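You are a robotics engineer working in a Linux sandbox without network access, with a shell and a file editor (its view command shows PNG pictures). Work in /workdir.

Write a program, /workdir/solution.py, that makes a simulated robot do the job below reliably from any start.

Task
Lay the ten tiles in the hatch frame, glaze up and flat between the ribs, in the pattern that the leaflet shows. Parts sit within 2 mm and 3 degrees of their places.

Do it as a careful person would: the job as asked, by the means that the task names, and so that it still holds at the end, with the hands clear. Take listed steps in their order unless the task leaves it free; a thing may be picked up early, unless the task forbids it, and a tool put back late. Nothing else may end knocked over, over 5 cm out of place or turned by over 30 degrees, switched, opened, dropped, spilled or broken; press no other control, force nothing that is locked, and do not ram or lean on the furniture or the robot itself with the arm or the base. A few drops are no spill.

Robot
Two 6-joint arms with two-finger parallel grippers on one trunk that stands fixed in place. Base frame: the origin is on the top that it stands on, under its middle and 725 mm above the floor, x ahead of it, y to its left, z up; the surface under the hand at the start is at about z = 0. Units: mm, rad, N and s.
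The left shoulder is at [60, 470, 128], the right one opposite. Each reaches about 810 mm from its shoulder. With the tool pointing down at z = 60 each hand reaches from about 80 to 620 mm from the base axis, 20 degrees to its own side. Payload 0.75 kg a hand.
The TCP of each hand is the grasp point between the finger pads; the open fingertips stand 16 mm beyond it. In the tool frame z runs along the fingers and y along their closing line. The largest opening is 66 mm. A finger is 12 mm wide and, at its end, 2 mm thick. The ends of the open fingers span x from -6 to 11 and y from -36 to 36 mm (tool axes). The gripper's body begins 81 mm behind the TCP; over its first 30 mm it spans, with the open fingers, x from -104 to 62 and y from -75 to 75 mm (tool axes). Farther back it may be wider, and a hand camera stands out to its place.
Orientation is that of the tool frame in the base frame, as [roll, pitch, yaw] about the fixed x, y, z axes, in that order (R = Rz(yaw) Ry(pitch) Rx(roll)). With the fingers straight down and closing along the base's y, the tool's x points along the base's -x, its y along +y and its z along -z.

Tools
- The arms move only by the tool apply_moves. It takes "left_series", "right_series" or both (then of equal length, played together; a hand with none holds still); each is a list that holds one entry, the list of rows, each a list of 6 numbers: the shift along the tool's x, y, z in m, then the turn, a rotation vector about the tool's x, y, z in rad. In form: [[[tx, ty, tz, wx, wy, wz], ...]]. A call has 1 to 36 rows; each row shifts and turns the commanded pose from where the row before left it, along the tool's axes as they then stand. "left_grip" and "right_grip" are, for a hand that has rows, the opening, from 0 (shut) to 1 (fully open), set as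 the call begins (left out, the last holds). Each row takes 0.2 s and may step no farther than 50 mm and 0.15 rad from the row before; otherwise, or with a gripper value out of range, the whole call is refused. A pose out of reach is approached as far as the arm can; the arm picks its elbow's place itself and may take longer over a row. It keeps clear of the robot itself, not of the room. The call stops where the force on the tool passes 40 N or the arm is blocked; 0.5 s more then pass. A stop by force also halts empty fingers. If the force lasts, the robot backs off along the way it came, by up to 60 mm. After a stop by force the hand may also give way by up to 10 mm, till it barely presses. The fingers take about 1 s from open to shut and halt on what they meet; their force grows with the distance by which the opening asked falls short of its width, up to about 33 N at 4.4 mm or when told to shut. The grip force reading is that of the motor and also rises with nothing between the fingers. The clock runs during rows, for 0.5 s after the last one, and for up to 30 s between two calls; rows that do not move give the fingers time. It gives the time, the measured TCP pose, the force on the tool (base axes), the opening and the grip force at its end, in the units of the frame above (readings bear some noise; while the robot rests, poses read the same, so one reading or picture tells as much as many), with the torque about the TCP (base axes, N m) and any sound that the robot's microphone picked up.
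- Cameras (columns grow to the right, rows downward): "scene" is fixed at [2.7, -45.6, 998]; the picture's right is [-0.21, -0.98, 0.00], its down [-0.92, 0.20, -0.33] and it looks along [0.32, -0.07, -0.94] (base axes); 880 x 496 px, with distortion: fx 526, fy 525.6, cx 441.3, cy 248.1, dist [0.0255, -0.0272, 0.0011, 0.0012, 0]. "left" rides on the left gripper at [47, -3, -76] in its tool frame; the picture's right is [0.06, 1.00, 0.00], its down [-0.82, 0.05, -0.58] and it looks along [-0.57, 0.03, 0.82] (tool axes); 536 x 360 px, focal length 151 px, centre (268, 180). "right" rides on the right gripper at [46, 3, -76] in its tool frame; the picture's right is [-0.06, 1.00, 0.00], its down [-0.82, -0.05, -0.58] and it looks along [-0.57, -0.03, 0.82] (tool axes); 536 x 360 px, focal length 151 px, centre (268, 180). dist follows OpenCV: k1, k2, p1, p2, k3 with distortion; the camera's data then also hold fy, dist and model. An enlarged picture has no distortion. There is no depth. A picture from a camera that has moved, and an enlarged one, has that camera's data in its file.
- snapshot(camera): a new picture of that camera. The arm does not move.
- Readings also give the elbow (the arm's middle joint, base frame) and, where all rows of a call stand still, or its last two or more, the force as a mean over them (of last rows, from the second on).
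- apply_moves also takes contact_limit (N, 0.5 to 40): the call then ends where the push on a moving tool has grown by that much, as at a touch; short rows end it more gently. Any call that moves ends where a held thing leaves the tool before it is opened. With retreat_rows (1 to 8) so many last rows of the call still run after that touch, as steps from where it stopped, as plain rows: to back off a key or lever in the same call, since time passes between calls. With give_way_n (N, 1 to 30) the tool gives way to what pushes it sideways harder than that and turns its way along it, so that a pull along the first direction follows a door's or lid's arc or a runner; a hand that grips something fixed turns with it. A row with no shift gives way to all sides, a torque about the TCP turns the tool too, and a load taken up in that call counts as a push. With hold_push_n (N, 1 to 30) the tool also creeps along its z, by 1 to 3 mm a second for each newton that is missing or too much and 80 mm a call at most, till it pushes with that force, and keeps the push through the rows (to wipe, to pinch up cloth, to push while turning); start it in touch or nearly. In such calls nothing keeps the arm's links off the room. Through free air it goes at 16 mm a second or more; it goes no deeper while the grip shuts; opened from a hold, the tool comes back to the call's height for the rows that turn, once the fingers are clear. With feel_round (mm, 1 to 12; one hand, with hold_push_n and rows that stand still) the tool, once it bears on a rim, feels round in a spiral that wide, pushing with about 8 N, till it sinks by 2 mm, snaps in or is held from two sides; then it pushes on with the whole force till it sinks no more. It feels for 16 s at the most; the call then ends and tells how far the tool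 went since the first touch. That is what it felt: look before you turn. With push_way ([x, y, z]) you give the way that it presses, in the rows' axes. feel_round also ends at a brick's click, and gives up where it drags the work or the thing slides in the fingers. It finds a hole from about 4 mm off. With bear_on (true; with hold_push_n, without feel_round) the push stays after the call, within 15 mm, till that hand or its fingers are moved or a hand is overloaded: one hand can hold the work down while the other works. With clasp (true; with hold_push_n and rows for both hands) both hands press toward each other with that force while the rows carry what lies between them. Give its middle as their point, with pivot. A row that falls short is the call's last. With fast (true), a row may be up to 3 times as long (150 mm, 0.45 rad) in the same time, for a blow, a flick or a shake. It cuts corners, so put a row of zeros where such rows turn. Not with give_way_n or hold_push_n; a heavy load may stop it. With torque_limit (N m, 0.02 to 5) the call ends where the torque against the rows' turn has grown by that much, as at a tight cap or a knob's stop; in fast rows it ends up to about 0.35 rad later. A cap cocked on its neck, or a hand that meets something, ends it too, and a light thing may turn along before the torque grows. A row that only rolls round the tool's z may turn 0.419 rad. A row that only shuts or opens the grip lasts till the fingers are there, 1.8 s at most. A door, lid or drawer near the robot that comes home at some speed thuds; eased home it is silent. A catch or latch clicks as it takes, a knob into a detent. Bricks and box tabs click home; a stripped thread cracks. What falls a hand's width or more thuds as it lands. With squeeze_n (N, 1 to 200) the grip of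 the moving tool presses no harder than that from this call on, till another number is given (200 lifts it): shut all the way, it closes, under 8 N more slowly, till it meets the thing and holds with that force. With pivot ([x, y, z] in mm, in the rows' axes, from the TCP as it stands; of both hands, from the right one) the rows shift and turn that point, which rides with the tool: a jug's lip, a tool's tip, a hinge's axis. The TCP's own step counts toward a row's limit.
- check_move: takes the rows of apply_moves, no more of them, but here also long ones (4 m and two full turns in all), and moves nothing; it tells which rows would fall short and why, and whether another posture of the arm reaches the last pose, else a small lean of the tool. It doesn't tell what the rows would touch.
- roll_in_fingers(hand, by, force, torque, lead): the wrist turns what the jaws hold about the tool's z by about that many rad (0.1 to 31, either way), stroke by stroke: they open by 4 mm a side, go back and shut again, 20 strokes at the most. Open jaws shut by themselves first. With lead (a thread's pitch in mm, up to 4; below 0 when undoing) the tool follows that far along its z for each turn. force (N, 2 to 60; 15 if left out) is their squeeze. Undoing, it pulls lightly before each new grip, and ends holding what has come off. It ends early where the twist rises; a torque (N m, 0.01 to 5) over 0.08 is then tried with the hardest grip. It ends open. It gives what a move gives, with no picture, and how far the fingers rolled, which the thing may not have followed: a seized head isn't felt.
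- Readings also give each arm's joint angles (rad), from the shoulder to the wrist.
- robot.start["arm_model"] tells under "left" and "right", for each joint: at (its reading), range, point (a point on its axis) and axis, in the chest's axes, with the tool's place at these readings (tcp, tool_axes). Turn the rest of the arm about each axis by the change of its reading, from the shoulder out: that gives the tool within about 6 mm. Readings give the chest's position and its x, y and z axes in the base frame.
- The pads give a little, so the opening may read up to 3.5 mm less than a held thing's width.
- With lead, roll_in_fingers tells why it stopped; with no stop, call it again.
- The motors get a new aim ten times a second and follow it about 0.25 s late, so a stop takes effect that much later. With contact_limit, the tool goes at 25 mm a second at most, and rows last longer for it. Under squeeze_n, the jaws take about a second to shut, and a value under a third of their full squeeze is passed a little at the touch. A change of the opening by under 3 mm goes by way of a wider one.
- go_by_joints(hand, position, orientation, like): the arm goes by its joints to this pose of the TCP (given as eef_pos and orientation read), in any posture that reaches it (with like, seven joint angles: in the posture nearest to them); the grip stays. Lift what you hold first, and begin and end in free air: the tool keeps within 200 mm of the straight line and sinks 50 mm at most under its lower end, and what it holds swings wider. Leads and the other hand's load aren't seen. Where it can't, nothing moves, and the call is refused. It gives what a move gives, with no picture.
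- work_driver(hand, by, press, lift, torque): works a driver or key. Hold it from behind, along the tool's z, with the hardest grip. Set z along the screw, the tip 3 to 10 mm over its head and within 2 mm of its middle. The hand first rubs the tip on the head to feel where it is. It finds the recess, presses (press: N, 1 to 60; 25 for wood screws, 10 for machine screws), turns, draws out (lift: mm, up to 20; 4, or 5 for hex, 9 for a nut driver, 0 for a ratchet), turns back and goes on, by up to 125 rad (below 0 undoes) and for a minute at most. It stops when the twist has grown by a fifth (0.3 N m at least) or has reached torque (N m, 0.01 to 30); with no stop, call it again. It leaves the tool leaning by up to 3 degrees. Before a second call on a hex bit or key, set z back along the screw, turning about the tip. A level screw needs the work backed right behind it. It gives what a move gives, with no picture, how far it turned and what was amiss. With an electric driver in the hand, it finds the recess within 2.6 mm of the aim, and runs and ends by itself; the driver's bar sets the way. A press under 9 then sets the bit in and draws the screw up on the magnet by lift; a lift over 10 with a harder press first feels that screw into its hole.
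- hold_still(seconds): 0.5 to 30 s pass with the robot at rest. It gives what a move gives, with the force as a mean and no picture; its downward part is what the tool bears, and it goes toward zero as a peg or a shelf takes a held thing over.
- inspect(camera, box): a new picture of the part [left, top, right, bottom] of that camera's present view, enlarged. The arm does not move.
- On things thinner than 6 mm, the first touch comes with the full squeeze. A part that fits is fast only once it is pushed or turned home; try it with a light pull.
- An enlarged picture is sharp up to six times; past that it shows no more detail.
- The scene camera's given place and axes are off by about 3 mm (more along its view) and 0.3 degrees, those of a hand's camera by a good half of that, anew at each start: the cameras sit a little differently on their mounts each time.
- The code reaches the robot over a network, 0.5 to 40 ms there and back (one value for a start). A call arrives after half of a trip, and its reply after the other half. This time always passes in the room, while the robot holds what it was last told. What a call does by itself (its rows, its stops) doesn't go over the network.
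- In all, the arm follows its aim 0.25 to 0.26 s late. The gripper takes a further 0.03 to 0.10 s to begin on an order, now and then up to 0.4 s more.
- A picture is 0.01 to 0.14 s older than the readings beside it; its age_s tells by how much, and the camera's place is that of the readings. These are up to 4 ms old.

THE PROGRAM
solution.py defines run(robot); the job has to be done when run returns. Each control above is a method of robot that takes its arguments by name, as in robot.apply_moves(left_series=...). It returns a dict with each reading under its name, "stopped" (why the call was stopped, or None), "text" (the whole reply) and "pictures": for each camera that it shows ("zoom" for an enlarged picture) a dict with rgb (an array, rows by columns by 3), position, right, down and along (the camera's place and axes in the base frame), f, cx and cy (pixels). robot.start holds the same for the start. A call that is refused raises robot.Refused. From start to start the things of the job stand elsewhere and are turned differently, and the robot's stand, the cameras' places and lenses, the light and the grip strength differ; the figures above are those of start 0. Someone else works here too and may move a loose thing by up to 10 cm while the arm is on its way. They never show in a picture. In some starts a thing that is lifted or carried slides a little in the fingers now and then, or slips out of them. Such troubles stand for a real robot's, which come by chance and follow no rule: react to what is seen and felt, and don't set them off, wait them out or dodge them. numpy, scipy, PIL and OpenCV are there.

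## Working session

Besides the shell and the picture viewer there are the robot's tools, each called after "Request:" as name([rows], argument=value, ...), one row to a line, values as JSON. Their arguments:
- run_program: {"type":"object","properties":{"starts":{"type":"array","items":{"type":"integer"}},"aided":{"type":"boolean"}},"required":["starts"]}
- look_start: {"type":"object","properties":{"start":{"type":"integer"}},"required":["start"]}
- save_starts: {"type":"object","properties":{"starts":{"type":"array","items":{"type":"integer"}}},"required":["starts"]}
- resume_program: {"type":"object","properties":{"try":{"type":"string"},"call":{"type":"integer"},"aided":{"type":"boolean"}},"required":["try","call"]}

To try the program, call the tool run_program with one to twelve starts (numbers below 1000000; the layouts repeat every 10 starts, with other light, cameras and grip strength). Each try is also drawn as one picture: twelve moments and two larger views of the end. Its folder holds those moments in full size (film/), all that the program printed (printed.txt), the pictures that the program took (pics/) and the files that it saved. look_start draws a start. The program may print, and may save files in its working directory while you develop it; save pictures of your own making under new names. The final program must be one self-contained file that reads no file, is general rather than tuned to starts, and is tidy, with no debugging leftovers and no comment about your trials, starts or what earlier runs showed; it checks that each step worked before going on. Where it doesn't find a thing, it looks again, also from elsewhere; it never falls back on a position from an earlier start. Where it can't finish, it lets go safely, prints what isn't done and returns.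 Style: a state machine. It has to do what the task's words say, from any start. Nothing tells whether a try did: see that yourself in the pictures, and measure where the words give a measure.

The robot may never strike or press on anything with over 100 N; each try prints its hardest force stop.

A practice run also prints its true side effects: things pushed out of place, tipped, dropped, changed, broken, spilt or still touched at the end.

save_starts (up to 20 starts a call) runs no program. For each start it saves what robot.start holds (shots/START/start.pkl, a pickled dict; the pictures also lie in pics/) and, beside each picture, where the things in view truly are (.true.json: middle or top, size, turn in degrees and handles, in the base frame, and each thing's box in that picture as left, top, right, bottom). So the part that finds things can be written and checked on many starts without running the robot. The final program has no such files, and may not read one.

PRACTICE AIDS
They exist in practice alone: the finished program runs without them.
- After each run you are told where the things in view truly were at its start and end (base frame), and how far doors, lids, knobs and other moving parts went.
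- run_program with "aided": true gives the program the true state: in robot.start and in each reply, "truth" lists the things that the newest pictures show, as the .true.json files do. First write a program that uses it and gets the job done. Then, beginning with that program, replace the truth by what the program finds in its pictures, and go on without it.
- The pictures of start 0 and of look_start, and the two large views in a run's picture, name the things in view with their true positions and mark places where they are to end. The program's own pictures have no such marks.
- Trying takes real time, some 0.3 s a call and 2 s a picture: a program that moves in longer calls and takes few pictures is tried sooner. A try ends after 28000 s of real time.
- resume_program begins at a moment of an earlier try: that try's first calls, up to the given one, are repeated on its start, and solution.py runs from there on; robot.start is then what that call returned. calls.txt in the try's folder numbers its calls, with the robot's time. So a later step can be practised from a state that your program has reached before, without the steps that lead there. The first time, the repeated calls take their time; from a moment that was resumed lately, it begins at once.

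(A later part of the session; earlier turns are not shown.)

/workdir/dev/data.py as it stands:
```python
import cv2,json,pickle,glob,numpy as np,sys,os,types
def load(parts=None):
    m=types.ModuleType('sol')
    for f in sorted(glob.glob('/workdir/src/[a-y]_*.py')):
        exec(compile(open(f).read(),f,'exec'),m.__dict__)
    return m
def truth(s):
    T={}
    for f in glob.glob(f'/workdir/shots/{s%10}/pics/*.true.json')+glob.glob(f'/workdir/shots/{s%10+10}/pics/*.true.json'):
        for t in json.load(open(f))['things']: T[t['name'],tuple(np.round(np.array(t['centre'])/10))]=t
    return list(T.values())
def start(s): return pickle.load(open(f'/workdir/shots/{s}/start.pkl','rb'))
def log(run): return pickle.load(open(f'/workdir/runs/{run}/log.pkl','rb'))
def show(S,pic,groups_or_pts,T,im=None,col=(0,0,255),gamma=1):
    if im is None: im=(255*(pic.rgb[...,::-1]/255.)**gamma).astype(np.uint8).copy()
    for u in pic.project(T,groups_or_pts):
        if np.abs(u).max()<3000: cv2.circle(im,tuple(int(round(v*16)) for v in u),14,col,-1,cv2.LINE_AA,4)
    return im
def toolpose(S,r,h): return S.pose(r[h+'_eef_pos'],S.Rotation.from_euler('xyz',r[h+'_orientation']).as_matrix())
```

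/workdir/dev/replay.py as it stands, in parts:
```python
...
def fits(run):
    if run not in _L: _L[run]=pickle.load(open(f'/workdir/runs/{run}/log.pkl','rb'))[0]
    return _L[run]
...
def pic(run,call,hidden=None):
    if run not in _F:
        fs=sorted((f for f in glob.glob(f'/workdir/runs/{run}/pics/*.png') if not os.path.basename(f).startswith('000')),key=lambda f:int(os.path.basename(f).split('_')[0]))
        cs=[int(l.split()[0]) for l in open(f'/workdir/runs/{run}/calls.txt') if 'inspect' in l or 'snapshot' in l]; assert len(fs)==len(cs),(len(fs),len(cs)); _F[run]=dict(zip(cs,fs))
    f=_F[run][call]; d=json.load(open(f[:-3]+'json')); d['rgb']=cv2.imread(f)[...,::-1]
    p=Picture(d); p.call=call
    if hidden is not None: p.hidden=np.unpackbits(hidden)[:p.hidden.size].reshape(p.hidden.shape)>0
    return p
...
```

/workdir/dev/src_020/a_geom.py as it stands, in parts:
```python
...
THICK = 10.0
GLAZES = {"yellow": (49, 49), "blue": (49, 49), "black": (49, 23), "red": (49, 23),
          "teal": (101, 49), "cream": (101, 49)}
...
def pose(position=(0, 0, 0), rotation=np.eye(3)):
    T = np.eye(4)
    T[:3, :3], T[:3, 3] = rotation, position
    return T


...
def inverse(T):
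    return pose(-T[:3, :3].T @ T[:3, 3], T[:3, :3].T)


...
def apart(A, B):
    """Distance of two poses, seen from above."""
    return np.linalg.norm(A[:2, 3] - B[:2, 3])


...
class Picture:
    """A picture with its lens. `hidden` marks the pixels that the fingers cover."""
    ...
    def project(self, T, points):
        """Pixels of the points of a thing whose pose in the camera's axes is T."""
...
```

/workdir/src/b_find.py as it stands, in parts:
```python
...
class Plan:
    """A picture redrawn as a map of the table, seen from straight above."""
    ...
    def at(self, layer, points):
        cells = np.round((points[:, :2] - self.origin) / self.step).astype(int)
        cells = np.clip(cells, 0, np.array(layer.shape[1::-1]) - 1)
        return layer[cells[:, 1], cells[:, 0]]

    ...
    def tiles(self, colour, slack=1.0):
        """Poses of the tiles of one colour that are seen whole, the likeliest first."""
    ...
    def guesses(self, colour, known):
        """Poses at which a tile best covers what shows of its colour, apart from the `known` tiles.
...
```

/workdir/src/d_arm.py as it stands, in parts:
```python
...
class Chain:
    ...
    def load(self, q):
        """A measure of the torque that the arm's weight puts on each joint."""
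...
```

```bash
cd /workdir/dev; cat > t_soft.py <<'EOF'
from replay import *
import replay
hard=Plan.mask
def soft(s,c): return s.seen*np.clip((-s.value-.2)/.35,0,1)*(s.saturation<.2) if c=='black' else hard(s,c)
def rank(P,at,tol):
    out=[]
    for m in (hard,soft):
        Plan.mask=m; g=P.guesses('black',[]); Plan.mask=hard
        d=[apart(T,at) for T in g]; out.append((int(np.argmin(d)),round(min(d),1)) if d and min(d)<tol else None)
    return out
p=pic('023_start2310',333); print('333',rank(Plan(p,p.place),pose((88,-47,0)),20))
miss=0;n=0
for r in sorted(glob.glob('/workdir/runs/01[4-9]*')+glob.glob('/workdir/runs/02[01]*')):
    s=int(r.split('start')[1])%10; fs=sorted(glob.glob(r+'/pics/*_scene.png'),key=lambda f:int(os.path.basename(f).split('_')[0]))
    if len(fs)<2: continue
    d=json.load(open(fs[1][:-3]+'json')); d['rgb']=cv2.imread(fs[1])[...,::-1]; p=Picture(d); P=Plan(p,p.place)
    red=P.tiles('red'); black=P.tiles('black')
    N=[pose(t['centre']) for t in truth(s) if 'narrow' in t['name']]
    for T in N:
        if min([apart(T,B) for B in red+black]+[99])>20:
            u=p.project(inverse(p.place),[T[:3,3]])[0]
            if P.at(P.seen,T[None,:3,3])[0]: print(r[14:],T[:2,3],'value %.2f sat %.2f'%(P.at(P.value,T[None,:3,3])[0],P.at(P.saturation,T[None,:3,3])[0]),rank(P,T,20))
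    extra=[B[:2,3] for B in black if min(apart(B,T) for T in N)>20]; n+=1
    if extra: print(r[14:],'PHANTOM',extra)
    for c in GLAZES:
        for B in P.tiles(c):
            if B[0,3]<100: print(r[14:],'NEAR',c,B[:2,3])
print(n)
res=[]
for run in [os.path.basename(r) for r in sorted(glob.glob('/workdir/runs/019*')+glob.glob('/workdir/runs/023*'))]:
    seen=set()
    for e in fits(run):
        if e['state']=='approach' and e['name']=='fit_tile' and e['args'][0]=='black' and e['fit'][3]>.8*e['fit'][2]>12 and e['call'] not in seen:
            seen.add(e['call']); p=pic(run,e['call'],e['hidden']); at=e['camera']@e['fit'][0]; x,y,z=at[:3,3]
            res.append(rank(Plan(p,e['camera'],(x-200,x+200,y-200,y+200),1.5,z+THICK),at,25))
print(res)
EOF
python3 t_soft.py
```

```text
333 [None, (0, np.float64(13.0))]
014_start38 [ 370. -515.] value -1.00 sat 0.01 [(1, np.float64(2.2)), (2, np.float64(3.6))]
014_start40 [ 380. -445.] value -1.13 sat 0.02 [None, None]
014_start42 [ 307. -578.] value -1.04 sat 0.03 [(1, np.float64(5.4)), (1, np.float64(3.6))]
014_start53 [ 472. -252.] value -1.24 sat 0.05 [None, None]
015_start53 [ 472. -252.] value -1.24 sat 0.04 [None, None]
016_start61 [ 352. -360.] value -1.00 sat 0.02 [None, None]
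016_start62 [ 307. -578.] value -0.84 sat 0.01 [None, None]
017_start61 [ 352. -360.] value -0.93 sat 0.02 [None, None]
017_start62 [ 307. -578.] value -0.84 sat 0.01 [None, None]
018_start61 [ 352. -360.] value -0.96 sat 0.02 [None, None]
018_start62 [ 307. -578.] value -0.84 sat 0.01 [None, None]
019_start72 [ 307. -578.] value -1.05 sat 0.03 [(1, np.float64(6.1)), (1, np.float64(6.1))]
019_start73 [ 373. -588.] value -0.82 sat 0.01 [None, None]
019_start74 [341. 505.] value -0.93 sat 0.47 [None, None]
019_start78 [ 370. -515.] value -1.08 sat 0.01 [None, None]
019_start79 [ 296. -597.] value -0.77 sat 0.02 [None, None]
020_start103 [351.  34.] value -1.00 sat 0.03 [None, None]
020_start103 [388. 274.] value -1.36 sat 0.02 [None, None]
020_start108 [ 370. -515.] value -0.83 sat 0.02 [None, None]
020_start112 [ 307. -578.] value -1.11 sat 0.03 [None, None]
020_start115 [ 283. -560.] value -0.69 sat 0.02 [(1, np.float64(19.3)), None]
021_start300463 [ 373. -588.] value -1.10 sat 0.03 [None, None]
021_start7732 [ 307. -578.] value -0.75 sat 0.01 [None, None]
021_start9043 [ 373. -588.] value -0.09 sat 0.01 [None, None]
021_start9043 PHANTOM [array([ 358.4, -563.1])]
021_start91259 [ 296. -597.] value -1.10 sat 0.00 [None, None]
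56
[[(0, np.float64(1.1)), (0, np.float64(1.1))], [(0, np.float64(2.7)), (0, np.float64(1.4))], [(0, np.float64(1.4)), (0, np.float64(8.5))], [(0, np.float64(1.4)), (0, np.float64(1.4))], [(0, np.float64(2.7)), (0, np.float64(4.1))], [(0, np.float64(1.1)), (0, np.float64(1.1))], [(0, np.float64(1.1)), (0, np.float64(1.4))], [(0, np.float64(1.4)), (0, np.float64(1.4))], [(0, np.float64(2.2)), (0, np.float64(1.1))], [(0, np.float64(1.1)), (0, np.float64(1.4))], [(0, np.float64(1.1)), (0, np.float64(2.2))], [(0, np.float64(2.2)), (0, np.float64(2.2))], [(0, np.float64(1.1)), (0, np.float64(2.5))], [(0, np.float64(1.4)), (0, np.float64(1.1))], [(0, np.float64(2.7)), (0, np.float64(2.7))], [(0, np.float64(1.4)), (0, np.float64(2.7))], [(0, np.float64(0.7)), (0, np.float64(0.7))], [(0, np.float64(1.1)), (0, np.float64(5.0))], [(0, np.float64(3.6)), (0, np.float64(3.6))], [(0, np.float64(2.5)), (0, np.float64(2.7))], [(0, np.float64(1.1)), (0, np.float64(1.1))], [(0, np.float64(1.1)), (0, np.float64(1.1))], [(0, np.float64(1.1)), (0, np.float64(1.1))], [(0, np.float64(1.4)), (0, np.float64(2.7))], [(0, np.float64(0.7)), (0, np.float64(0.7))], [(0, np.float64(2.2)), (0, np.float64(2.2))], [(0, np.float64(0.7)), (0, np.float64(0.7))], [(0, np.float64(2.5)), (0, np.float64(2.5))], [(0, np.float64(1.1)), (0, np.float64(1.1))], [(0, np.float64(1.1)), (0, np.float64(1.1))], [(0, np.float64(1.1)), (0, np.float64(1.4))], [(0, np.float64(3.2)), (0, np.float64(1.1))], [(0, np.float64(4.0)), (0, np.float64(5.4))], [(0, np.float64(2.8)), (0, np.float64(2.8))], [(0, np.float64(1.1)), (0, np.float64(1.1))], [(0, np.float64(1.1)), (0, np.float64(1.1))], [(0, np.float64(6.5)), (0, np.float64(2.1))], [(0, np.float64(1.4)), (0, np.float64(1.4))], [(0, np.float64(1.1)), (0, np.float64(2.2))], [(0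, np.float64(1.1)), (0, np.float64(2.8))], [(0, np.float64(1.1)), (0, np.float64(1.4))], [(0, np.float64(2.2)), (0, np.float64(1.1))], [(0, np.float64(1.1)), (0, np.float64(1.4))], [(0, np.float64(1.1)), (0, np.float64(1.1))], [(0, np.float64(0.7)), (0, np.float64(0.7))], [(0, np.float64(2.7)), (0, np.float64(2.5))], [(0, np.float64(2.5)), (1, np.float64(1.1))], [(0, np.float64(2.1)), (0, np.float64(10.1))], [(0, np.float64(0.7)), (0, np.float64(0.7))], [(0, np.float64(2.7)), (0, np.float64(1.4))], [(0, np.float64(1.1)), (0, np.float64(1.1))]]
```

```bash
cd /workdir; ls; ls dev src; wc -l src/*.py; cat dev/build.sh
```

```text
__pycache__
dev
pics
runs
shots
solution.py
src
start0
v
dev:
an1.py
an2.py
an3.py
an4.py
an5.py
an6.py
an7.py
an_post.py
an_post2.py
an_post3.py
an_post4.py
base.py
brief.py
build.sh
data.py
e.py
ends.py
exp_ctl.py
exp_flip.py
exp_map.py
exp_off.py
exp_post.py
exp_trunk.py
fit0.py
foot.py
kin.py
leaf.py
plot.py
replay.py
sol_020.py
src_010
src_014
src_016
src_020
st1.py
st2.py
st3.py
story.py
sub.py
t.py
t2.py
t3.py
t_back.py
t_black.py
t_cal.py
t_check.py
t_check2.py
t_drive.py
t_edge.py
t_find.py
t_fing.py
t_frame.py
t_held.py
t_moved.py
t_plan.py
t_res.py
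t_soft.py
t_stand.py
t_tile.py
t_view.py
verify020.py

src:
a_geom.py
b_find.py
c_fit.py
d_arm.py
e_plan.py
f_job.py
  180 src/a_geom.py
  153 src/b_find.py
  327 src/c_fit.py
  404 src/d_arm.py
  230 src/e_plan.py
  631 src/f_job.py
 1925 total
#!/bin/bash
# build.sh [footer ...]
cd /workdir; cat src/[a-y]_*.py "$@" > solution.py; python3 -m py_compile solution.py && python3 -m pyflakes solution.py 2>/dev/null; wc -l solution.py
```

```bash
cd /workdir; cat src/f_job.py
```

```text
# ---------------------------------------------------------------- the state machine

ATTEMPTS = 16  # picks and searches for one slot
SETBACKS = 3  # failed tries to lower a held tile, before it is set down and picked anew
FALSE_LEADS = 3  # places in a row at which a tile was not found, before all is surveyed anew
RUBS = 6  # on a tile that doesn't lie flat
HALTS = 40
TRACKED = spread_of(0.7, 0.5, 0.003, 0.004)  # doubt in a pose that was measured a moment ago
KNOWN = spread_of(4, 0.1, 0.001, 0.02)  # in the frame's pose, on coming back to it
LANDED = spread_of(2, 2, 0.1, 0.04)  # in the pose of a tile that was let go over its slot
SEATED = spread_of(0.35, 0.05, 0.001, 0.008)  # in that of a tile between its ribs
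# Doubt in the pose of a held tile, in the hand's axes: as it was gripped, and after it has slid.
GRIPPED = np.diag([0.5, 0.3, 0.4, 0.006, 0.012, 0.008]) ** 2
SLID = np.diag([3, 0.4, 3, 0.01, 0.1, 0.01]) ** 2


def offset(colour, place, goal):
    """How far a tile's corners are from where they should be: sideways, lowest and highest."""
    points = corners(np.array(SIZES[colour]) / 2)
    shifts = carry(inverse(goal) @ place, points) - points
    return np.abs(shifts[:, :2]).max(), shifts[:, 2].min(), shifts[:, 2].max()


def between_fingers(picture, colour):
    """The picture for a tile between the fingers: its edge shows against them, unless it is black."""
    picture = copy(picture)
    picture.hidden = picture.hidden & (colour == "black")
    return picture


def without_tile(picture, colour, T, margin):
    picture = copy(picture)
    picture.hidden = picture.hidden | cover(picture, [(colour, T)], margin)
    return picture


def vantage(arm, point, height, swings=(0.5, -0.5, 1.0, -1.0)):
    """A pose from which the hand's camera looks down at a point."""
    yaw = np.arctan2(*(point[:2, 3] - arm.shoulder[:2, 3])[::-1])
    views = [arm.within_reach(flat(*point[:2, 3], yaw + swing, height) @ pose((-35, 0, 0))) for swing in swings]
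    return min(views, key=lambda view: strain(arm, view))


def slant_views(arm, place):
    """A cost and two poses from which the camera looks across a tile from opposite corners."""
    pairs = []
    for yaw in np.arange(0.5, 4) * QUARTER + yaw_of(place):
        wanted = [flat(*place[:2, 3], yaw, TRAVEL) @ pose((-28, side, 0)) for side in (-55, 55)]
        views = [arm.within_reach(view) for view in wanted]
        cost = sum(strain(arm, view) + apart(view, wish) / 2 for view, wish in zip(views, wanted))
        pairs.append((cost + abs(wrapped(yaw - yaw_of(arm.hand()))), views))
    return min(pairs, key=lambda pair: pair[0])


class Job:
    """Each state is a method that does one step, checks it and returns the next state."""

    def __init__(self, robot):
        self.robot, self.arms = robot, [Arm(robot, "left"), Arm(robot, "right")]
        self.world = World([arm.shoulder for arm in self.arms])
        self.arm, self.parked, self.calibrated = self.arms[0], set(), set()
        self.attempts, self.rubs = dict.fromkeys(SLOTS, 0), dict.fromkeys(SLOTS, 0)
        self.halts, self.setbacks, self.false_leads, self.reviewed = 0, 0, 0, False
        self.unchecked = set()  # filled slots that are to be looked at
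        self.seated = set()  # those whose tiles were seen to lie flat
        self.missed = set()  # those at which the frame was not found on coming back
        self.slot = self.tile = self.tile_spread = self.grip = self.direct = None
        self.goal = self.landed = None  # in the frame: where the tile should lie, and where it does
        self.held = self.gripped = None  # the held tile's pose in the hand's axes: now, and at first
        self.standing = None  # of a tile on end: the foot of its glaze, with x toward its back, and its height

    def run(self):
        state = self.survey
        while state is not None:
            try:
                state = state()
            except Exception as reason:  # a halt, a refused call or a failed computation
                print(f"{state.__name__} was interrupted: {reason}")
                self.halts += 1
                state = self.recover if self.halts < HALTS else self.finish if self.halts < HALTS + 3 else None
        missing = [f"{slot.colour} at ({slot.x}, {slot.y})" for slot in SLOTS if slot not in self.seated]
        print("Not done: no tile was seen seated for " + ", ".join(missing) if missing else "All ten tiles are laid.")

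    # ---- arms

    def other(self):
        return self.arms[1 - self.arms.index(self.arm)]

    def park(self, arm):
        if arm not in self.parked:
            height = 220 if self.held is None or arm is not self.arm else TRAVEL
            arm.travel(flat(300, 1.1 * arm.shoulder[1, 3], np.pi, height))
            self.parked.add(arm)

    def take_turn(self, arm):
        self.arm = arm
        self.park(self.other())
        self.parked.discard(arm)

    def is_holding(self):
        return abs(self.arm.gap - self.grip.width) < 5

    def put_down(self, place):
        """Lowers the tile till the table holds it up, and lets go."""
        arm = self.arm
        arm.go(raised(place, 8) @ inverse(self.held), 70)
        for height in (-3, -6, -9, -12):
            target = raised(place, height) @ inverse(self.held)
            arm.go(target, 20, touching=True)
            if arm.error(target)[2] < -3.5:
                break
        self.held = None
        arm.grip(self.grip.width + 14)
        arm.rise(max(TRAVEL, arm.hand()[2, 3] + 25))

    def poking(self, point):
        """A handy pose in which the shut fingertips touch a point from above."""
        arm, yaw = self.arm, yaw_of(self.arm.hand())
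        hands = [arm.leaning(flat(*point[:2], yaw + k * QUARTER / 2, point[2])) for k in range(-3, 4)]
        return min(hands, key=lambda hand: strain(arm, raised(hand, 10)) + abs(wrapped(yaw_of(hand) - yaw)))

    # ---- looking

    def scene_plan(self):
        picture = Picture(self.robot.snapshot(camera="scene")["pictures"]["scene"])
        return Plan(picture, picture.place)

    def plan_round(self, picture, place):
        x, y, z = place[:3, 3]
        return Plan(picture, self.arm.camera(), (x - 200, x + 200, y - 200, y + 200), 1.5, z + THICK)

    def search(self, found):
        """Looks over the table with the hands' cameras, till found(plan) is true."""
        for x, y in ((380, 450), (400, 170), (220, 130), (220, -130), (400, -170), (380, -450)):
            self.take_turn(self.arms[y < 0] if self.held is None else self.arm)
            self.arm.travel(vantage(self.arm, flat(x, y, 0), 170 if self.held is None else 70))
            self.arm.find_fingers()
            if found(Plan(self.arm.look(None), self.arm.camera())):
                return

    def sight_frame(self, picture, doubt=KNOWN):
        """Measures the frame where it is known within `doubt`, and learns the arm's errors from it.
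        Gives the fit, or None."""
        arm, world = self.arm, self.world
        start, laid = inverse(arm.camera()) @ world.frame, world.laid_tiles()
        spread = arm.calibration.doubt(arm.q, world.frame) + doubt
        fit = fit_frame(picture, start, spread, laid)
        for seed in range(3):
            if sound(fit, 0.85, 40):
                break
            swept = sweep_frame(picture, start, spread, seed)
            fit = max(fit, fit_frame(picture, swept, spread_of(4, 3, 0.02, 0.02), laid), key=merit)
        if not sound(fit, 0.66, 30):
            return None
        arm.calibration.learn(arm.q, arm.mount @ fit.pose, level(world.frame), fit.spread + doubt)
        world.frame = arm.camera() @ fit.pose
        return fit

    def track_frame(self, picture, way):
        """Measures the frame again after the hand has gone a short way. Gives the fit, or None."""
        arm, world = self.arm, self.world
        start, spread = inverse(arm.camera()) @ world.frame, TRACKED * (1 + way / 60) ** 2
        fit = fit_frame(picture, start, spread, world.laid_tiles(), (9, 4, 3))
        if not sound(fit, 0.6, 18):
            return self.sight_frame(picture)
        world.frame = arm.camera() @ fit.pose
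        return fit

    def track_held(self, picture):
        """Measures how the tile sits in the fingers, and hides it from the rest of the picture.
        False if it isn't seen there, or has slid and is too narrow to be measured anew.
        A gleam can feign either, so after a setback it takes clearer signs."""
        arm, colour = self.arm, self.tile.colour
        if not self.is_holding():
            return False
        start, axes = inverse(arm.mount) @ self.gripped, adjoint(pose(rotation=self.gripped[:3, :3]))
        tight, loose, narrow = axes @ GRIPPED @ axes.T, axes @ SLID @ axes.T, SIZES[colour][1] < 30
        firm = fit_tile(between_fingers(picture, colour), colour, start, tight, (5, 3))
        slid = fit_tile(between_fingers(picture, colour), colour, start, loose, (16, 4, 3))
        has_slid = (merit(slid) - merit(firm) > (6 + 5 * self.setbacks if narrow else -1)
                    and surprise(slid.pose, start, tight + slid.spread) > 14)
        fit = slid if has_slid else firm
        if not sound(fit, 0.35 - 0.1 * self.setbacks, 4):
            return False
        self.held = arm.mount @ fit.pose
        picture.hidden |= cover(picture, [(colour, fit.pose)], 1.0)
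        return not (has_slid and narrow)

    def find_tile(self, picture, plan, colour):
        """The fit of the wanted tile in a picture, given the face that is up, and whether it lies on the table."""
        arm, world, expected, options = self.arm, self.world, self.tile.place, []
        guesses = sorted(plan.guesses(colour, world.others(self.tile)), key=lambda guess: apart(guess, expected))
        for place in guesses[:2] + [expected]:
            place = max(alike(colour, place), key=lambda option: option[:3, 0] @ expected[:3, 0])
            doubt = arm.calibration.doubt(arm.q, place) + spread_of(4, 0.1, 0.001, 0.08)
            ray = arm.camera()[:3, 3] - carry(place, (0, 0, THICK))
            crowded = world.room(footprint(colour, level(place)), self.tile).min() < 6
            for height in (0, 5, 12, 19) if crowded or world.doubts(self.tile) else (0,):
                start = pose(ray * (height - place[2, 3]) / ray[2]) @ level(place, place[2, 3])
                spread = doubt + spread_of(2, 4, 0.15, 0) * (height > 0)
                fit = fit_tile(picture, colour, inverse(arm.camera()) @ start, spread, (16, 6, 3))
                seen = arm.camera() @ fit.pose
                shows = plan.share(colour, seen) > (0.25 if colour in GLAZES else 0.6)
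                if not sound(fit, 0.58, 12) or not shows or world.is_laid(Tile(colour, seen)):
                    continue
                on_table = height == 0 and world.room(level(seen)[:3, 3], self.tile) > 5
                if on_table and sound(fit, 0.9, 20):
                    return fit, True
                options.append((fit.agree / fit.seen + 0.002 * fit.agree + 0.12 * on_table, fit, on_table))
        return max(options, key=lambda option: option[0])[1:] if options else (None, False)

    def find_standing(self, picture, again):
        """Whether the wanted tile stands on a long side; only `again` where it was pushed before."""
        glaze, (x, y) = glaze_name(self.tile.colour), self.tile.place[:2, 3]
        floor, height = FLOOR * self.world.is_astray(self.tile), SIZES[glaze][1]
        plan = Plan(picture, self.arm.camera(), (x - 90, x + 90, y - 90, y + 90), 0.6, floor + height)
        for place, stripe in plan.standing(glaze):
            if stripe > 0.6 and (again or self.standing is None or apart(self.standing[0], place) > 12):
                self.standing = place @ pose((-0.7 * THICK, 0, floor)), height
                return True
        return False

    def track_tile(self):
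        arm, (colour, place) = self.arm, self.tile
        fit = fit_tile(between_fingers(arm.look(), colour), colour, inverse(arm.camera()) @ place,
                       self.tile_spread + spread_of(1.5, 0.5, 0.004, 0.015))
        if sound(fit, 0.45, 7):
            self.update_tile(arm.camera() @ fit.pose, fit.spread)
        return sound(fit, 0.45, 7)

    def look_at_slot(self):
        frame = self.world.frame
        return self.arm.look_toward(frame[:3, 3], carry(frame @ self.goal, box_points(self.slot.colour)))

    def measure_laid(self):
        """Looks at the slot's tile from two sides. Gives its pose in the frame, that pose's
        covariance, and in how many of the pictures it was seen."""
        arm, world, colour = self.arm, self.world, self.slot.colour
        place, spread, sights = self.goal, LANDED, 0
        for view in slant_views(arm, world.frame @ self.goal)[1]:
            way = apart(view, arm.hand())
            arm.go(view, 120, OPEN)
            picture = self.look_at_slot()
            rest = without_tile(picture, colour, inverse(arm.camera()) @ world.frame @ place, 2.5)
            frame = self.track_frame(rest, way)
            if frame is None:
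                continue
            both = spread + 4 * adjoint(place) @ frame.spread @ adjoint(place).T + spread_of(0.15, 0.15, 0.002, 0.002)
            fit = fit_tile(picture, colour, frame.pose @ place, both)
            if sound(fit, 0.56, 10):
                gain = spread @ np.linalg.inv(both)
                place = place @ twist(gain @ twist_of(inverse(frame.pose @ place) @ fit.pose))
                spread, sights = spread - gain @ (both - fit.spread) @ gain.T, sights + 1
        return place, spread, sights

    # ---- keeping account

    def update_tile(self, place, spread=None, colour=None):
        self.world.forget(self.tile)
        self.tile, self.tile_spread = Tile(colour or self.tile.colour, place), spread
        self.world.loose.append(self.tile)

    def count_as_laid(self):
        self.world.forget(self.tile)
        self.world.laid[self.slot] = self.goal
        self.unchecked.add(self.slot)

    def can_be_rubbed_in(self):
        """Whether the tile lies so near its slot that a rub is better than a new grip."""
        world, (colour, place) = self.world, self.tile
        if colour != self.slot.colour:
            return False
        self.landed = inverse(world.frame) @ place
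        self.goal = min(alike(colour, slot_pose(self.slot)), key=lambda goal: offset(colour, self.landed, goal)[0])
        failures = sum(apart(hand, place) < 25 for _, hand in world.failed_grips)
        return offset(colour, self.landed, self.goal)[0] < (12 if self.rubs[self.slot] <= failures else 3.5)

    # ---- states

    def survey(self):
        """Both hands stand back for the scene camera; what it misses, the hands look for."""
        world = self.world
        for arm in sorted(self.arms, key=lambda arm: apart(arm.hand(), arm.shoulder)):
            arm.find_fingers()
            self.park(arm)
        plans, before = [self.scene_plan()], world.frame
        world.frame, world.loose = plans[0].frame(), []
< truncated lines 290-322 >
...TS if slot not in self.world.laid and self.attempts[slot] < ATTEMPTS]
        if not waiting:
            return self.review
        self.slot = waiting[0]
        self.attempts[self.slot] += 1
        best = self.world.best_pick(self.arms, self.slot)
        if best is None:
            self.attempts[self.slot] += 3
            return self.survey
        arm, self.tile, self.grip, self.direct = best
        self.take_turn(arm)
        return self.approach

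    def approach(self):
        """Hovers by the tile and finds it with the hand's camera."""
        arm, world, (colour, expected) = self.arm, self.world, self.tile
        hand, behind = expected @ self.grip.hand, pose((-8 if SIZES[colour][0] > OPEN else -22, 0, 0))
        world.failed_grips.append((arm, hand))  # till the tile is found
        arm.travel(raised(hand, 35) if self.grip.turning else level(hand, TRAVEL + expected[2, 3]) @ behind, OPEN)
        arm.find_fingers()
        picture = arm.look()
        plan = self.plan_round(picture, expected)
        glaze, upset = glaze_name(colour), colour not in GLAZES or world.may_be_upset(self.tile)
        for colour in (glaze + " back", glaze) if upset else (glaze,):
            fit, on_table = self.find_tile(picture, plan, colour)
            if fit is not None:
                break
        if upset and (fit is None or not sound(fit, 0.8, 20)) and self.find_standing(picture, fit is None):
            return self.topple
        if fit is None:
            world.misleading.append(self.tile)
            self.false_leads += 1
            return self.seek_tile if self.false_leads % FALSE_LEADS else self.survey
        world.failed_grips.pop()
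        seen = arm.camera() @ fit.pose
        moved = (colour != self.tile.colour or apart(seen, expected) > 30
                 or abs(wrapped(yaw_of(seen) - yaw_of(expected))) > 0.25)
        if on_table:
            doubt = spread_of(60, 0.1, 0.001, 0.5) if moved else spread_of(9, 0.1, 0.001, 0.05)
            arm.calibration.learn(arm.q, arm.mount @ fit.pose, level(seen if moved else expected), fit.spread + doubt)
        on_frame = not on_table and self.sight_frame(without_tile(picture, colour, fit.pose, 2.5))
        self.update_tile(arm.camera() @ fit.pose, fit.spread, colour)
        if on_frame and self.can_be_rubbed_in():
            self.count_as_laid()
            return self.rub_in
        moved |= abs(self.tile.place[2, 3] - expected[2, 3]) > 6
        return self.choose if moved or np.isinf(world.pick_cost(arm, self.tile, self.grip)) else self.grasp

    def seek_tile(self):
        """The tile was moved or has fallen: looks round from higher up."""
        arm, world, (colour, place) = self.arm, self.world, self.tile
        world.forget(self.tile)
        for swings in ((0.5, -0.5), (2.1, -2.1)):
            arm.travel(vantage(arm, place, 150, swings), OPEN)
            found = world.guess(self.plan_round(arm.look(None), level(place, 4)), colour)
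            if found:
                world.loose.append(found[0])
                return self.choose
        return self.survey

    def grasp(self):
        """Lowers the open fingers round the tile, shuts them and lifts it."""
        arm, grip, world = self.arm, self.grip, self.world
        opening = grip.width + 2 * np.clip(world.finger_room(self.tile, grip) - 4, 2.5, 7.5)
        slack = min(1.5, (opening - grip.width) / 5)

        def target(height):
            return arm.leaning(raised(self.tile.place @ grip.hand, height))

        def lower(height, leeway):
            arm.go(target(height), 70 if height else 30, opening)
            for _ in range(4):
                if not self.track_tile():
                    return False
                if arm.is_at(target(height), slack, leeway, 0.025, 0.02):
                    return True
                if not arm.settle(target(height), 0.8 * slack, 0.8 * leeway, 0.02, 0.015, tries=4) and not height:
                    break
            return arm.is_at(target(height), 2 * slack, 2 * leeway, 0.05, 0.05)

        world.failed_grips.append((arm, target(0)))
        if lower(14, 2.5) and lower(0, 0.7):
            arm.grip(0)
            if self.is_holding():
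                world.failed_grips.pop()
                held = inverse(arm.hand()) @ self.tile.place
                squared = turn(np.cross(held[:3, :3] @ grip.hand[:3, 1], (0, 1, 0))) @ held[:3, :3]
                self.held = self.gripped = pose(held[:3, 3] * (1, 0, 1), squared)
                self.setbacks = self.false_leads = 0
                world.forget(self.tile)
                arm.rise(TRAVEL + self.tile.place[2, 3] / 2)
                return self.turn_over if grip.turning else self.carry_over if self.direct else self.set_down
            world.fallen.append(self.tile)
            arm.grip(opening)
        arm.rise(TRAVEL)
        return self.choose

    def turn_over(self):
        """Stands a tile that lay on its face on end, by swinging the hand from one lean to the other."""
        stood, *self.standing = upended(Tile(self.tile.colour, level(self.tile.place)), self.grip)
        self.arm.go(raised(stood, 30) @ inverse(self.held), 60)
        if not self.is_holding():
            return self.recover
        self.put_down(stood)
        return self.topple

    def topple(self):
        """Pushes a standing tile over onto its back. The fingers rise with its edge, or it would only slide."""
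        arm, (foot, height) = self.arm, self.standing
        hand = self.poking(carry(foot, (-17, 0, height - (9 if foot[2, 3] > 4 else 14))))
        arm.rise(foot[2, 3] + height + 20)
        arm.go(raised(hand, 32), 80, 0)
        arm.go(hand, 40)
        arm.settle(hand, 3.0, 1.5, 0.05, 0.2, tries=3)
        arm.go(pose(44 * foot[:3, 0] + 17 * UP) @ hand, 40, touching=True)
        self.update_tile(level(foot @ pose((THICK + height / 2, 0, 0))))
        self.world.fallen.append(self.tile)
        arm.rise(TRAVEL)
        return self.seek_tile

    def set_down(self):
        """Sets the tile on the table where the other arm can take it, or where it can be turned over."""
        arm, world, colour = self.arm, self.world, self.tile.colour
        if self.setbacks > SETBACKS + 1:
            return self.let_go
        self.parked.discard(arm)
        grip = Grip(inverse(self.held), self.grip.width)
        takers = (self.other(), arm) if colour in GLAZES else (arm, self.other())
        places = (world.free_place(arm, taker, colour, grip) for taker in takers)
        place = next((place for place in places if place is not None), level(self.tile.place))
        arm.travel(raised(place, 10) @ inverse(self.held))
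        self.track_held(arm.look())
        if not self.is_holding():
            return self.recover
        self.put_down(place)
        self.update_tile(place)
        return self.choose

    def let_go(self):
        """Where the hand gets nowhere with its tile, it sets it gently on whatever lies below."""
        place = level(self.arm.hand() @ self.held)
        if self.world.room(footprint(self.tile.colour, place)).min() < 3:
            place = raised(place, FLOOR + THICK)
        self.put_down(place)
        self.update_tile(place)
        return self.choose

    def carry_over(self):
        """Brings the tile over its slot and finds the frame from there; after a setback, from
        higher up and nearer the frame's middle."""
        arm, world = self.arm, self.world
        self.parked.discard(arm)
        cost, self.goal = world.best_goal(arm, self.slot, Grip(inverse(self.held), self.grip.width))
        if np.isinf(cost):
            return self.set_down
        aside = pose(self.setbacks * np.r_[-0.3 * self.goal[:2, 3], 12])
        arm.travel(world.frame @ aside @ raised(self.goal, 40) @ inverse(self.held))
        picture = arm.look()
        if not self.track_held(picture):
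            return self.recover
        return self.lay if self.sight_frame(picture) else self.seek_frame

    def seek_frame(self):
        """The frame is not seen under the hand: steps aside and looks for it."""
        world = self.world

        def found(plan):
            frame = plan.frame()
            world.frame = world.frame if frame is None else frame
            return frame is not None

        self.park(self.arm)
        if not found(self.scene_plan()):
            self.search(found)
        return self.set_back

    def lay(self):
        """Lowers the tile in two stages, squaring it to the slot in each, and lets go just over the ribs."""
        arm, world, colour = self.arm, self.world, self.tile.colour
        hand, lowest = self.goal @ inverse(self.held), RIDGE - FLOOR + 0.6
        if world.beside_tiles(world.frame @ hand, self.grip.width):
            lowest = max(lowest, FLOOR + THICK + 1.0 - fingertips(hand, self.grip.width)[:, 2].min())

        def target(height):
            return world.frame @ raised(self.goal, height) @ inverse(self.held)

        for height, sideways, leeway in ((15, 1.4, 2.0), (lowest, 0.6, 1.2)):
            way, free = np.linalg.norm(arm.error(target(height))[:3]), True
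            arm.go(target(height), 60 if height > 12 else 25)
            for lenience in np.linspace(1, 2, 7):
                picture = arm.look()
                if not self.track_held(picture):
                    return self.recover
                if not self.track_frame(picture, way):
                    return self.set_back
                off, low, high = offset(colour, inverse(world.frame) @ arm.hand() @ self.held, self.goal)
                between_ribs, above = off < 2.5 and high < 2.4, (low + high) / 2 - height
                if between_ribs or off < lenience * sideways and above < lenience * leeway:
                    break
                if height < 12 and (off > 4 or not free) or lenience == 2:
                    return self.set_back
                way, free = 0, arm.settle(target(height), 0.65 * sideways, leeway, tries=4)
        self.held, self.rubs[self.slot] = None, 0
        self.count_as_laid()
        arm.grip(self.grip.width + 7)
        return self.check

    def set_back(self):
        """The tile didn't get to its slot: starts over, or sets it down and checks those that are laid."""
        self.setbacks += 1
        self.arm.rise(TRAVEL)
        if self.setbacks < SETBACKS:
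            return self.carry_over
        self.attempts[self.slot] += 2
        self.unchecked = set(self.world.laid)
        return self.set_down

    def check(self):
        """Judges whether the tile lies flat between its ribs. One that rides on a rib stands
        2 to 4 mm high there; each rub makes that less likely, so the bounds grow with the rubs.
        A black tile merges with its dark joints and is hard to judge, so it is always rubbed once."""
        world, slot = self.world, self.slot
        self.arm.rise(TRAVEL - 5)
        self.landed, spread, sights = self.measure_laid()
        (off, _, high), trust = offset(slot.colour, self.landed, self.goal), min(self.rubs[slot], 3)
        highest = 1.0 + 0.5 * trust if slot.colour != "black" else 1.5 + 0.5 * trust if trust else -np.inf
        self.seated.discard(slot)
        if sights >= (2 if trust < 2 else 1) and high < highest and off < 1.3 + 0.3 * trust:
            error = twist_of(inverse(self.goal) @ self.landed)
            world.laid[slot] = self.goal @ twist(SEATED @ np.linalg.solve(spread + SEATED, error))
            self.seated.add(slot)
            if world.loose:
                world.notice(self.scene_plan(), 1.0, trusted=True)
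        elif self.rubs[slot] < RUBS and sights == 2 and off < 3.5 and high < 7:
            return self.rub_in
        elif self.rubs[slot] < RUBS and self.attempts[slot] < ATTEMPTS:
            world.loose.append(Tile(slot.colour, world.frame @ world.laid.pop(slot)))
            world.fallen.append(world.loose[-1])
        self.unchecked.discard(slot)
        return self.choose

    def rub_in(self):
        """Presses on a tile that rides on a rib and rubs it toward its place, till it drops in."""
        arm, frame = self.arm, self.world.frame
        self.rubs[self.slot] += 1
        top = carry(frame @ self.landed, (0, 0, THICK))
        hand = self.poking(top)
        arm.go(arm.within_reach(raised(hand, 20)), 120, 0)
        arm.go(raised(hand, 5), 40)
        arm.settle(raised(hand, 5), 2.0, 2.0, 0.05, 0.2, tries=3)
        back = (frame @ self.goal - frame @ self.landed)[:2, 3]
        angles = np.arctan2(back[1], back[0]) + np.arange(17) * np.pi / 4
        sizes = np.linspace(1, 0.3, len(angles)) * min(9, 4.5 + 1.5 * self.rubs[self.slot])
        depth = min(4.5, 3 + top[2] - carry(frame @ self.goal, (0, 0, THICK))[2])
        arm.rub(raised(hand, -depth), [*(back + sizes[:, None] * np.c_[np.cos(angles), np.sin(angles)]), back])
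        arm.go(raised(hand, 12), 60, touching=True)
        return self.check

    def revisit(self):
        """Goes back to a laid tile for a check; where the frame isn't seen, it is first looked for."""
        self.slot = min(self.unchecked, key=SLOTS.index)
        self.goal = slot_pose(self.slot)
        place = self.world.frame @ self.goal
        self.take_turn(min(self.arms, key=lambda arm: slant_views(arm, place)[0] + 2 * (arm is not self.arm)))
        self.arm.travel(slant_views(self.arm, place)[1][0], OPEN)
        if self.sight_frame(self.look_at_slot()) or self.slot in self.missed:
            return self.check
        self.missed.add(self.slot)
        return self.survey

    def recover(self):
        """After a stop or a lost tile: goes on with what the fingers still hold, else looks for it."""
        arm, was_held = self.arm, self.held
        self.parked.clear()
        arm.play([arm.command] * 6)
        if was_held is not None and self.is_holding():
            arm.rise(TRAVEL)
            if self.direct and self.track_held(arm.look()):
                return self.set_back
            self.setbacks += 1
            return self.set_down
        self.held = None
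        if was_held is not None:
            self.update_tile(level(arm.hand() @ was_held))
            self.world.fallen.append(self.tile)
        arm.rise(TRAVEL)
        arm.grip(OPEN)
        return self.survey if was_held is None else self.seek_tile

    def review(self):
        """Once at the end: checks every tile again, and gives each empty slot more tries."""
        if self.reviewed:
            return self.finish
        self.reviewed, self.unchecked = True, set(self.world.laid)
        self.attempts = dict.fromkeys(SLOTS, ATTEMPTS // 2)
        self.rubs = {slot: min(rubs + 1, 3) for slot, rubs in self.rubs.items()}
        return self.choose

    def finish(self):
        """Sets down what is still held, and takes the hands away."""
        if self.held is not None and self.is_holding():
            self.let_go()
        self.held = None
        for arm in self.arms:
            self.park(arm)
        return None


def run(robot):
    Job(robot).run()
```

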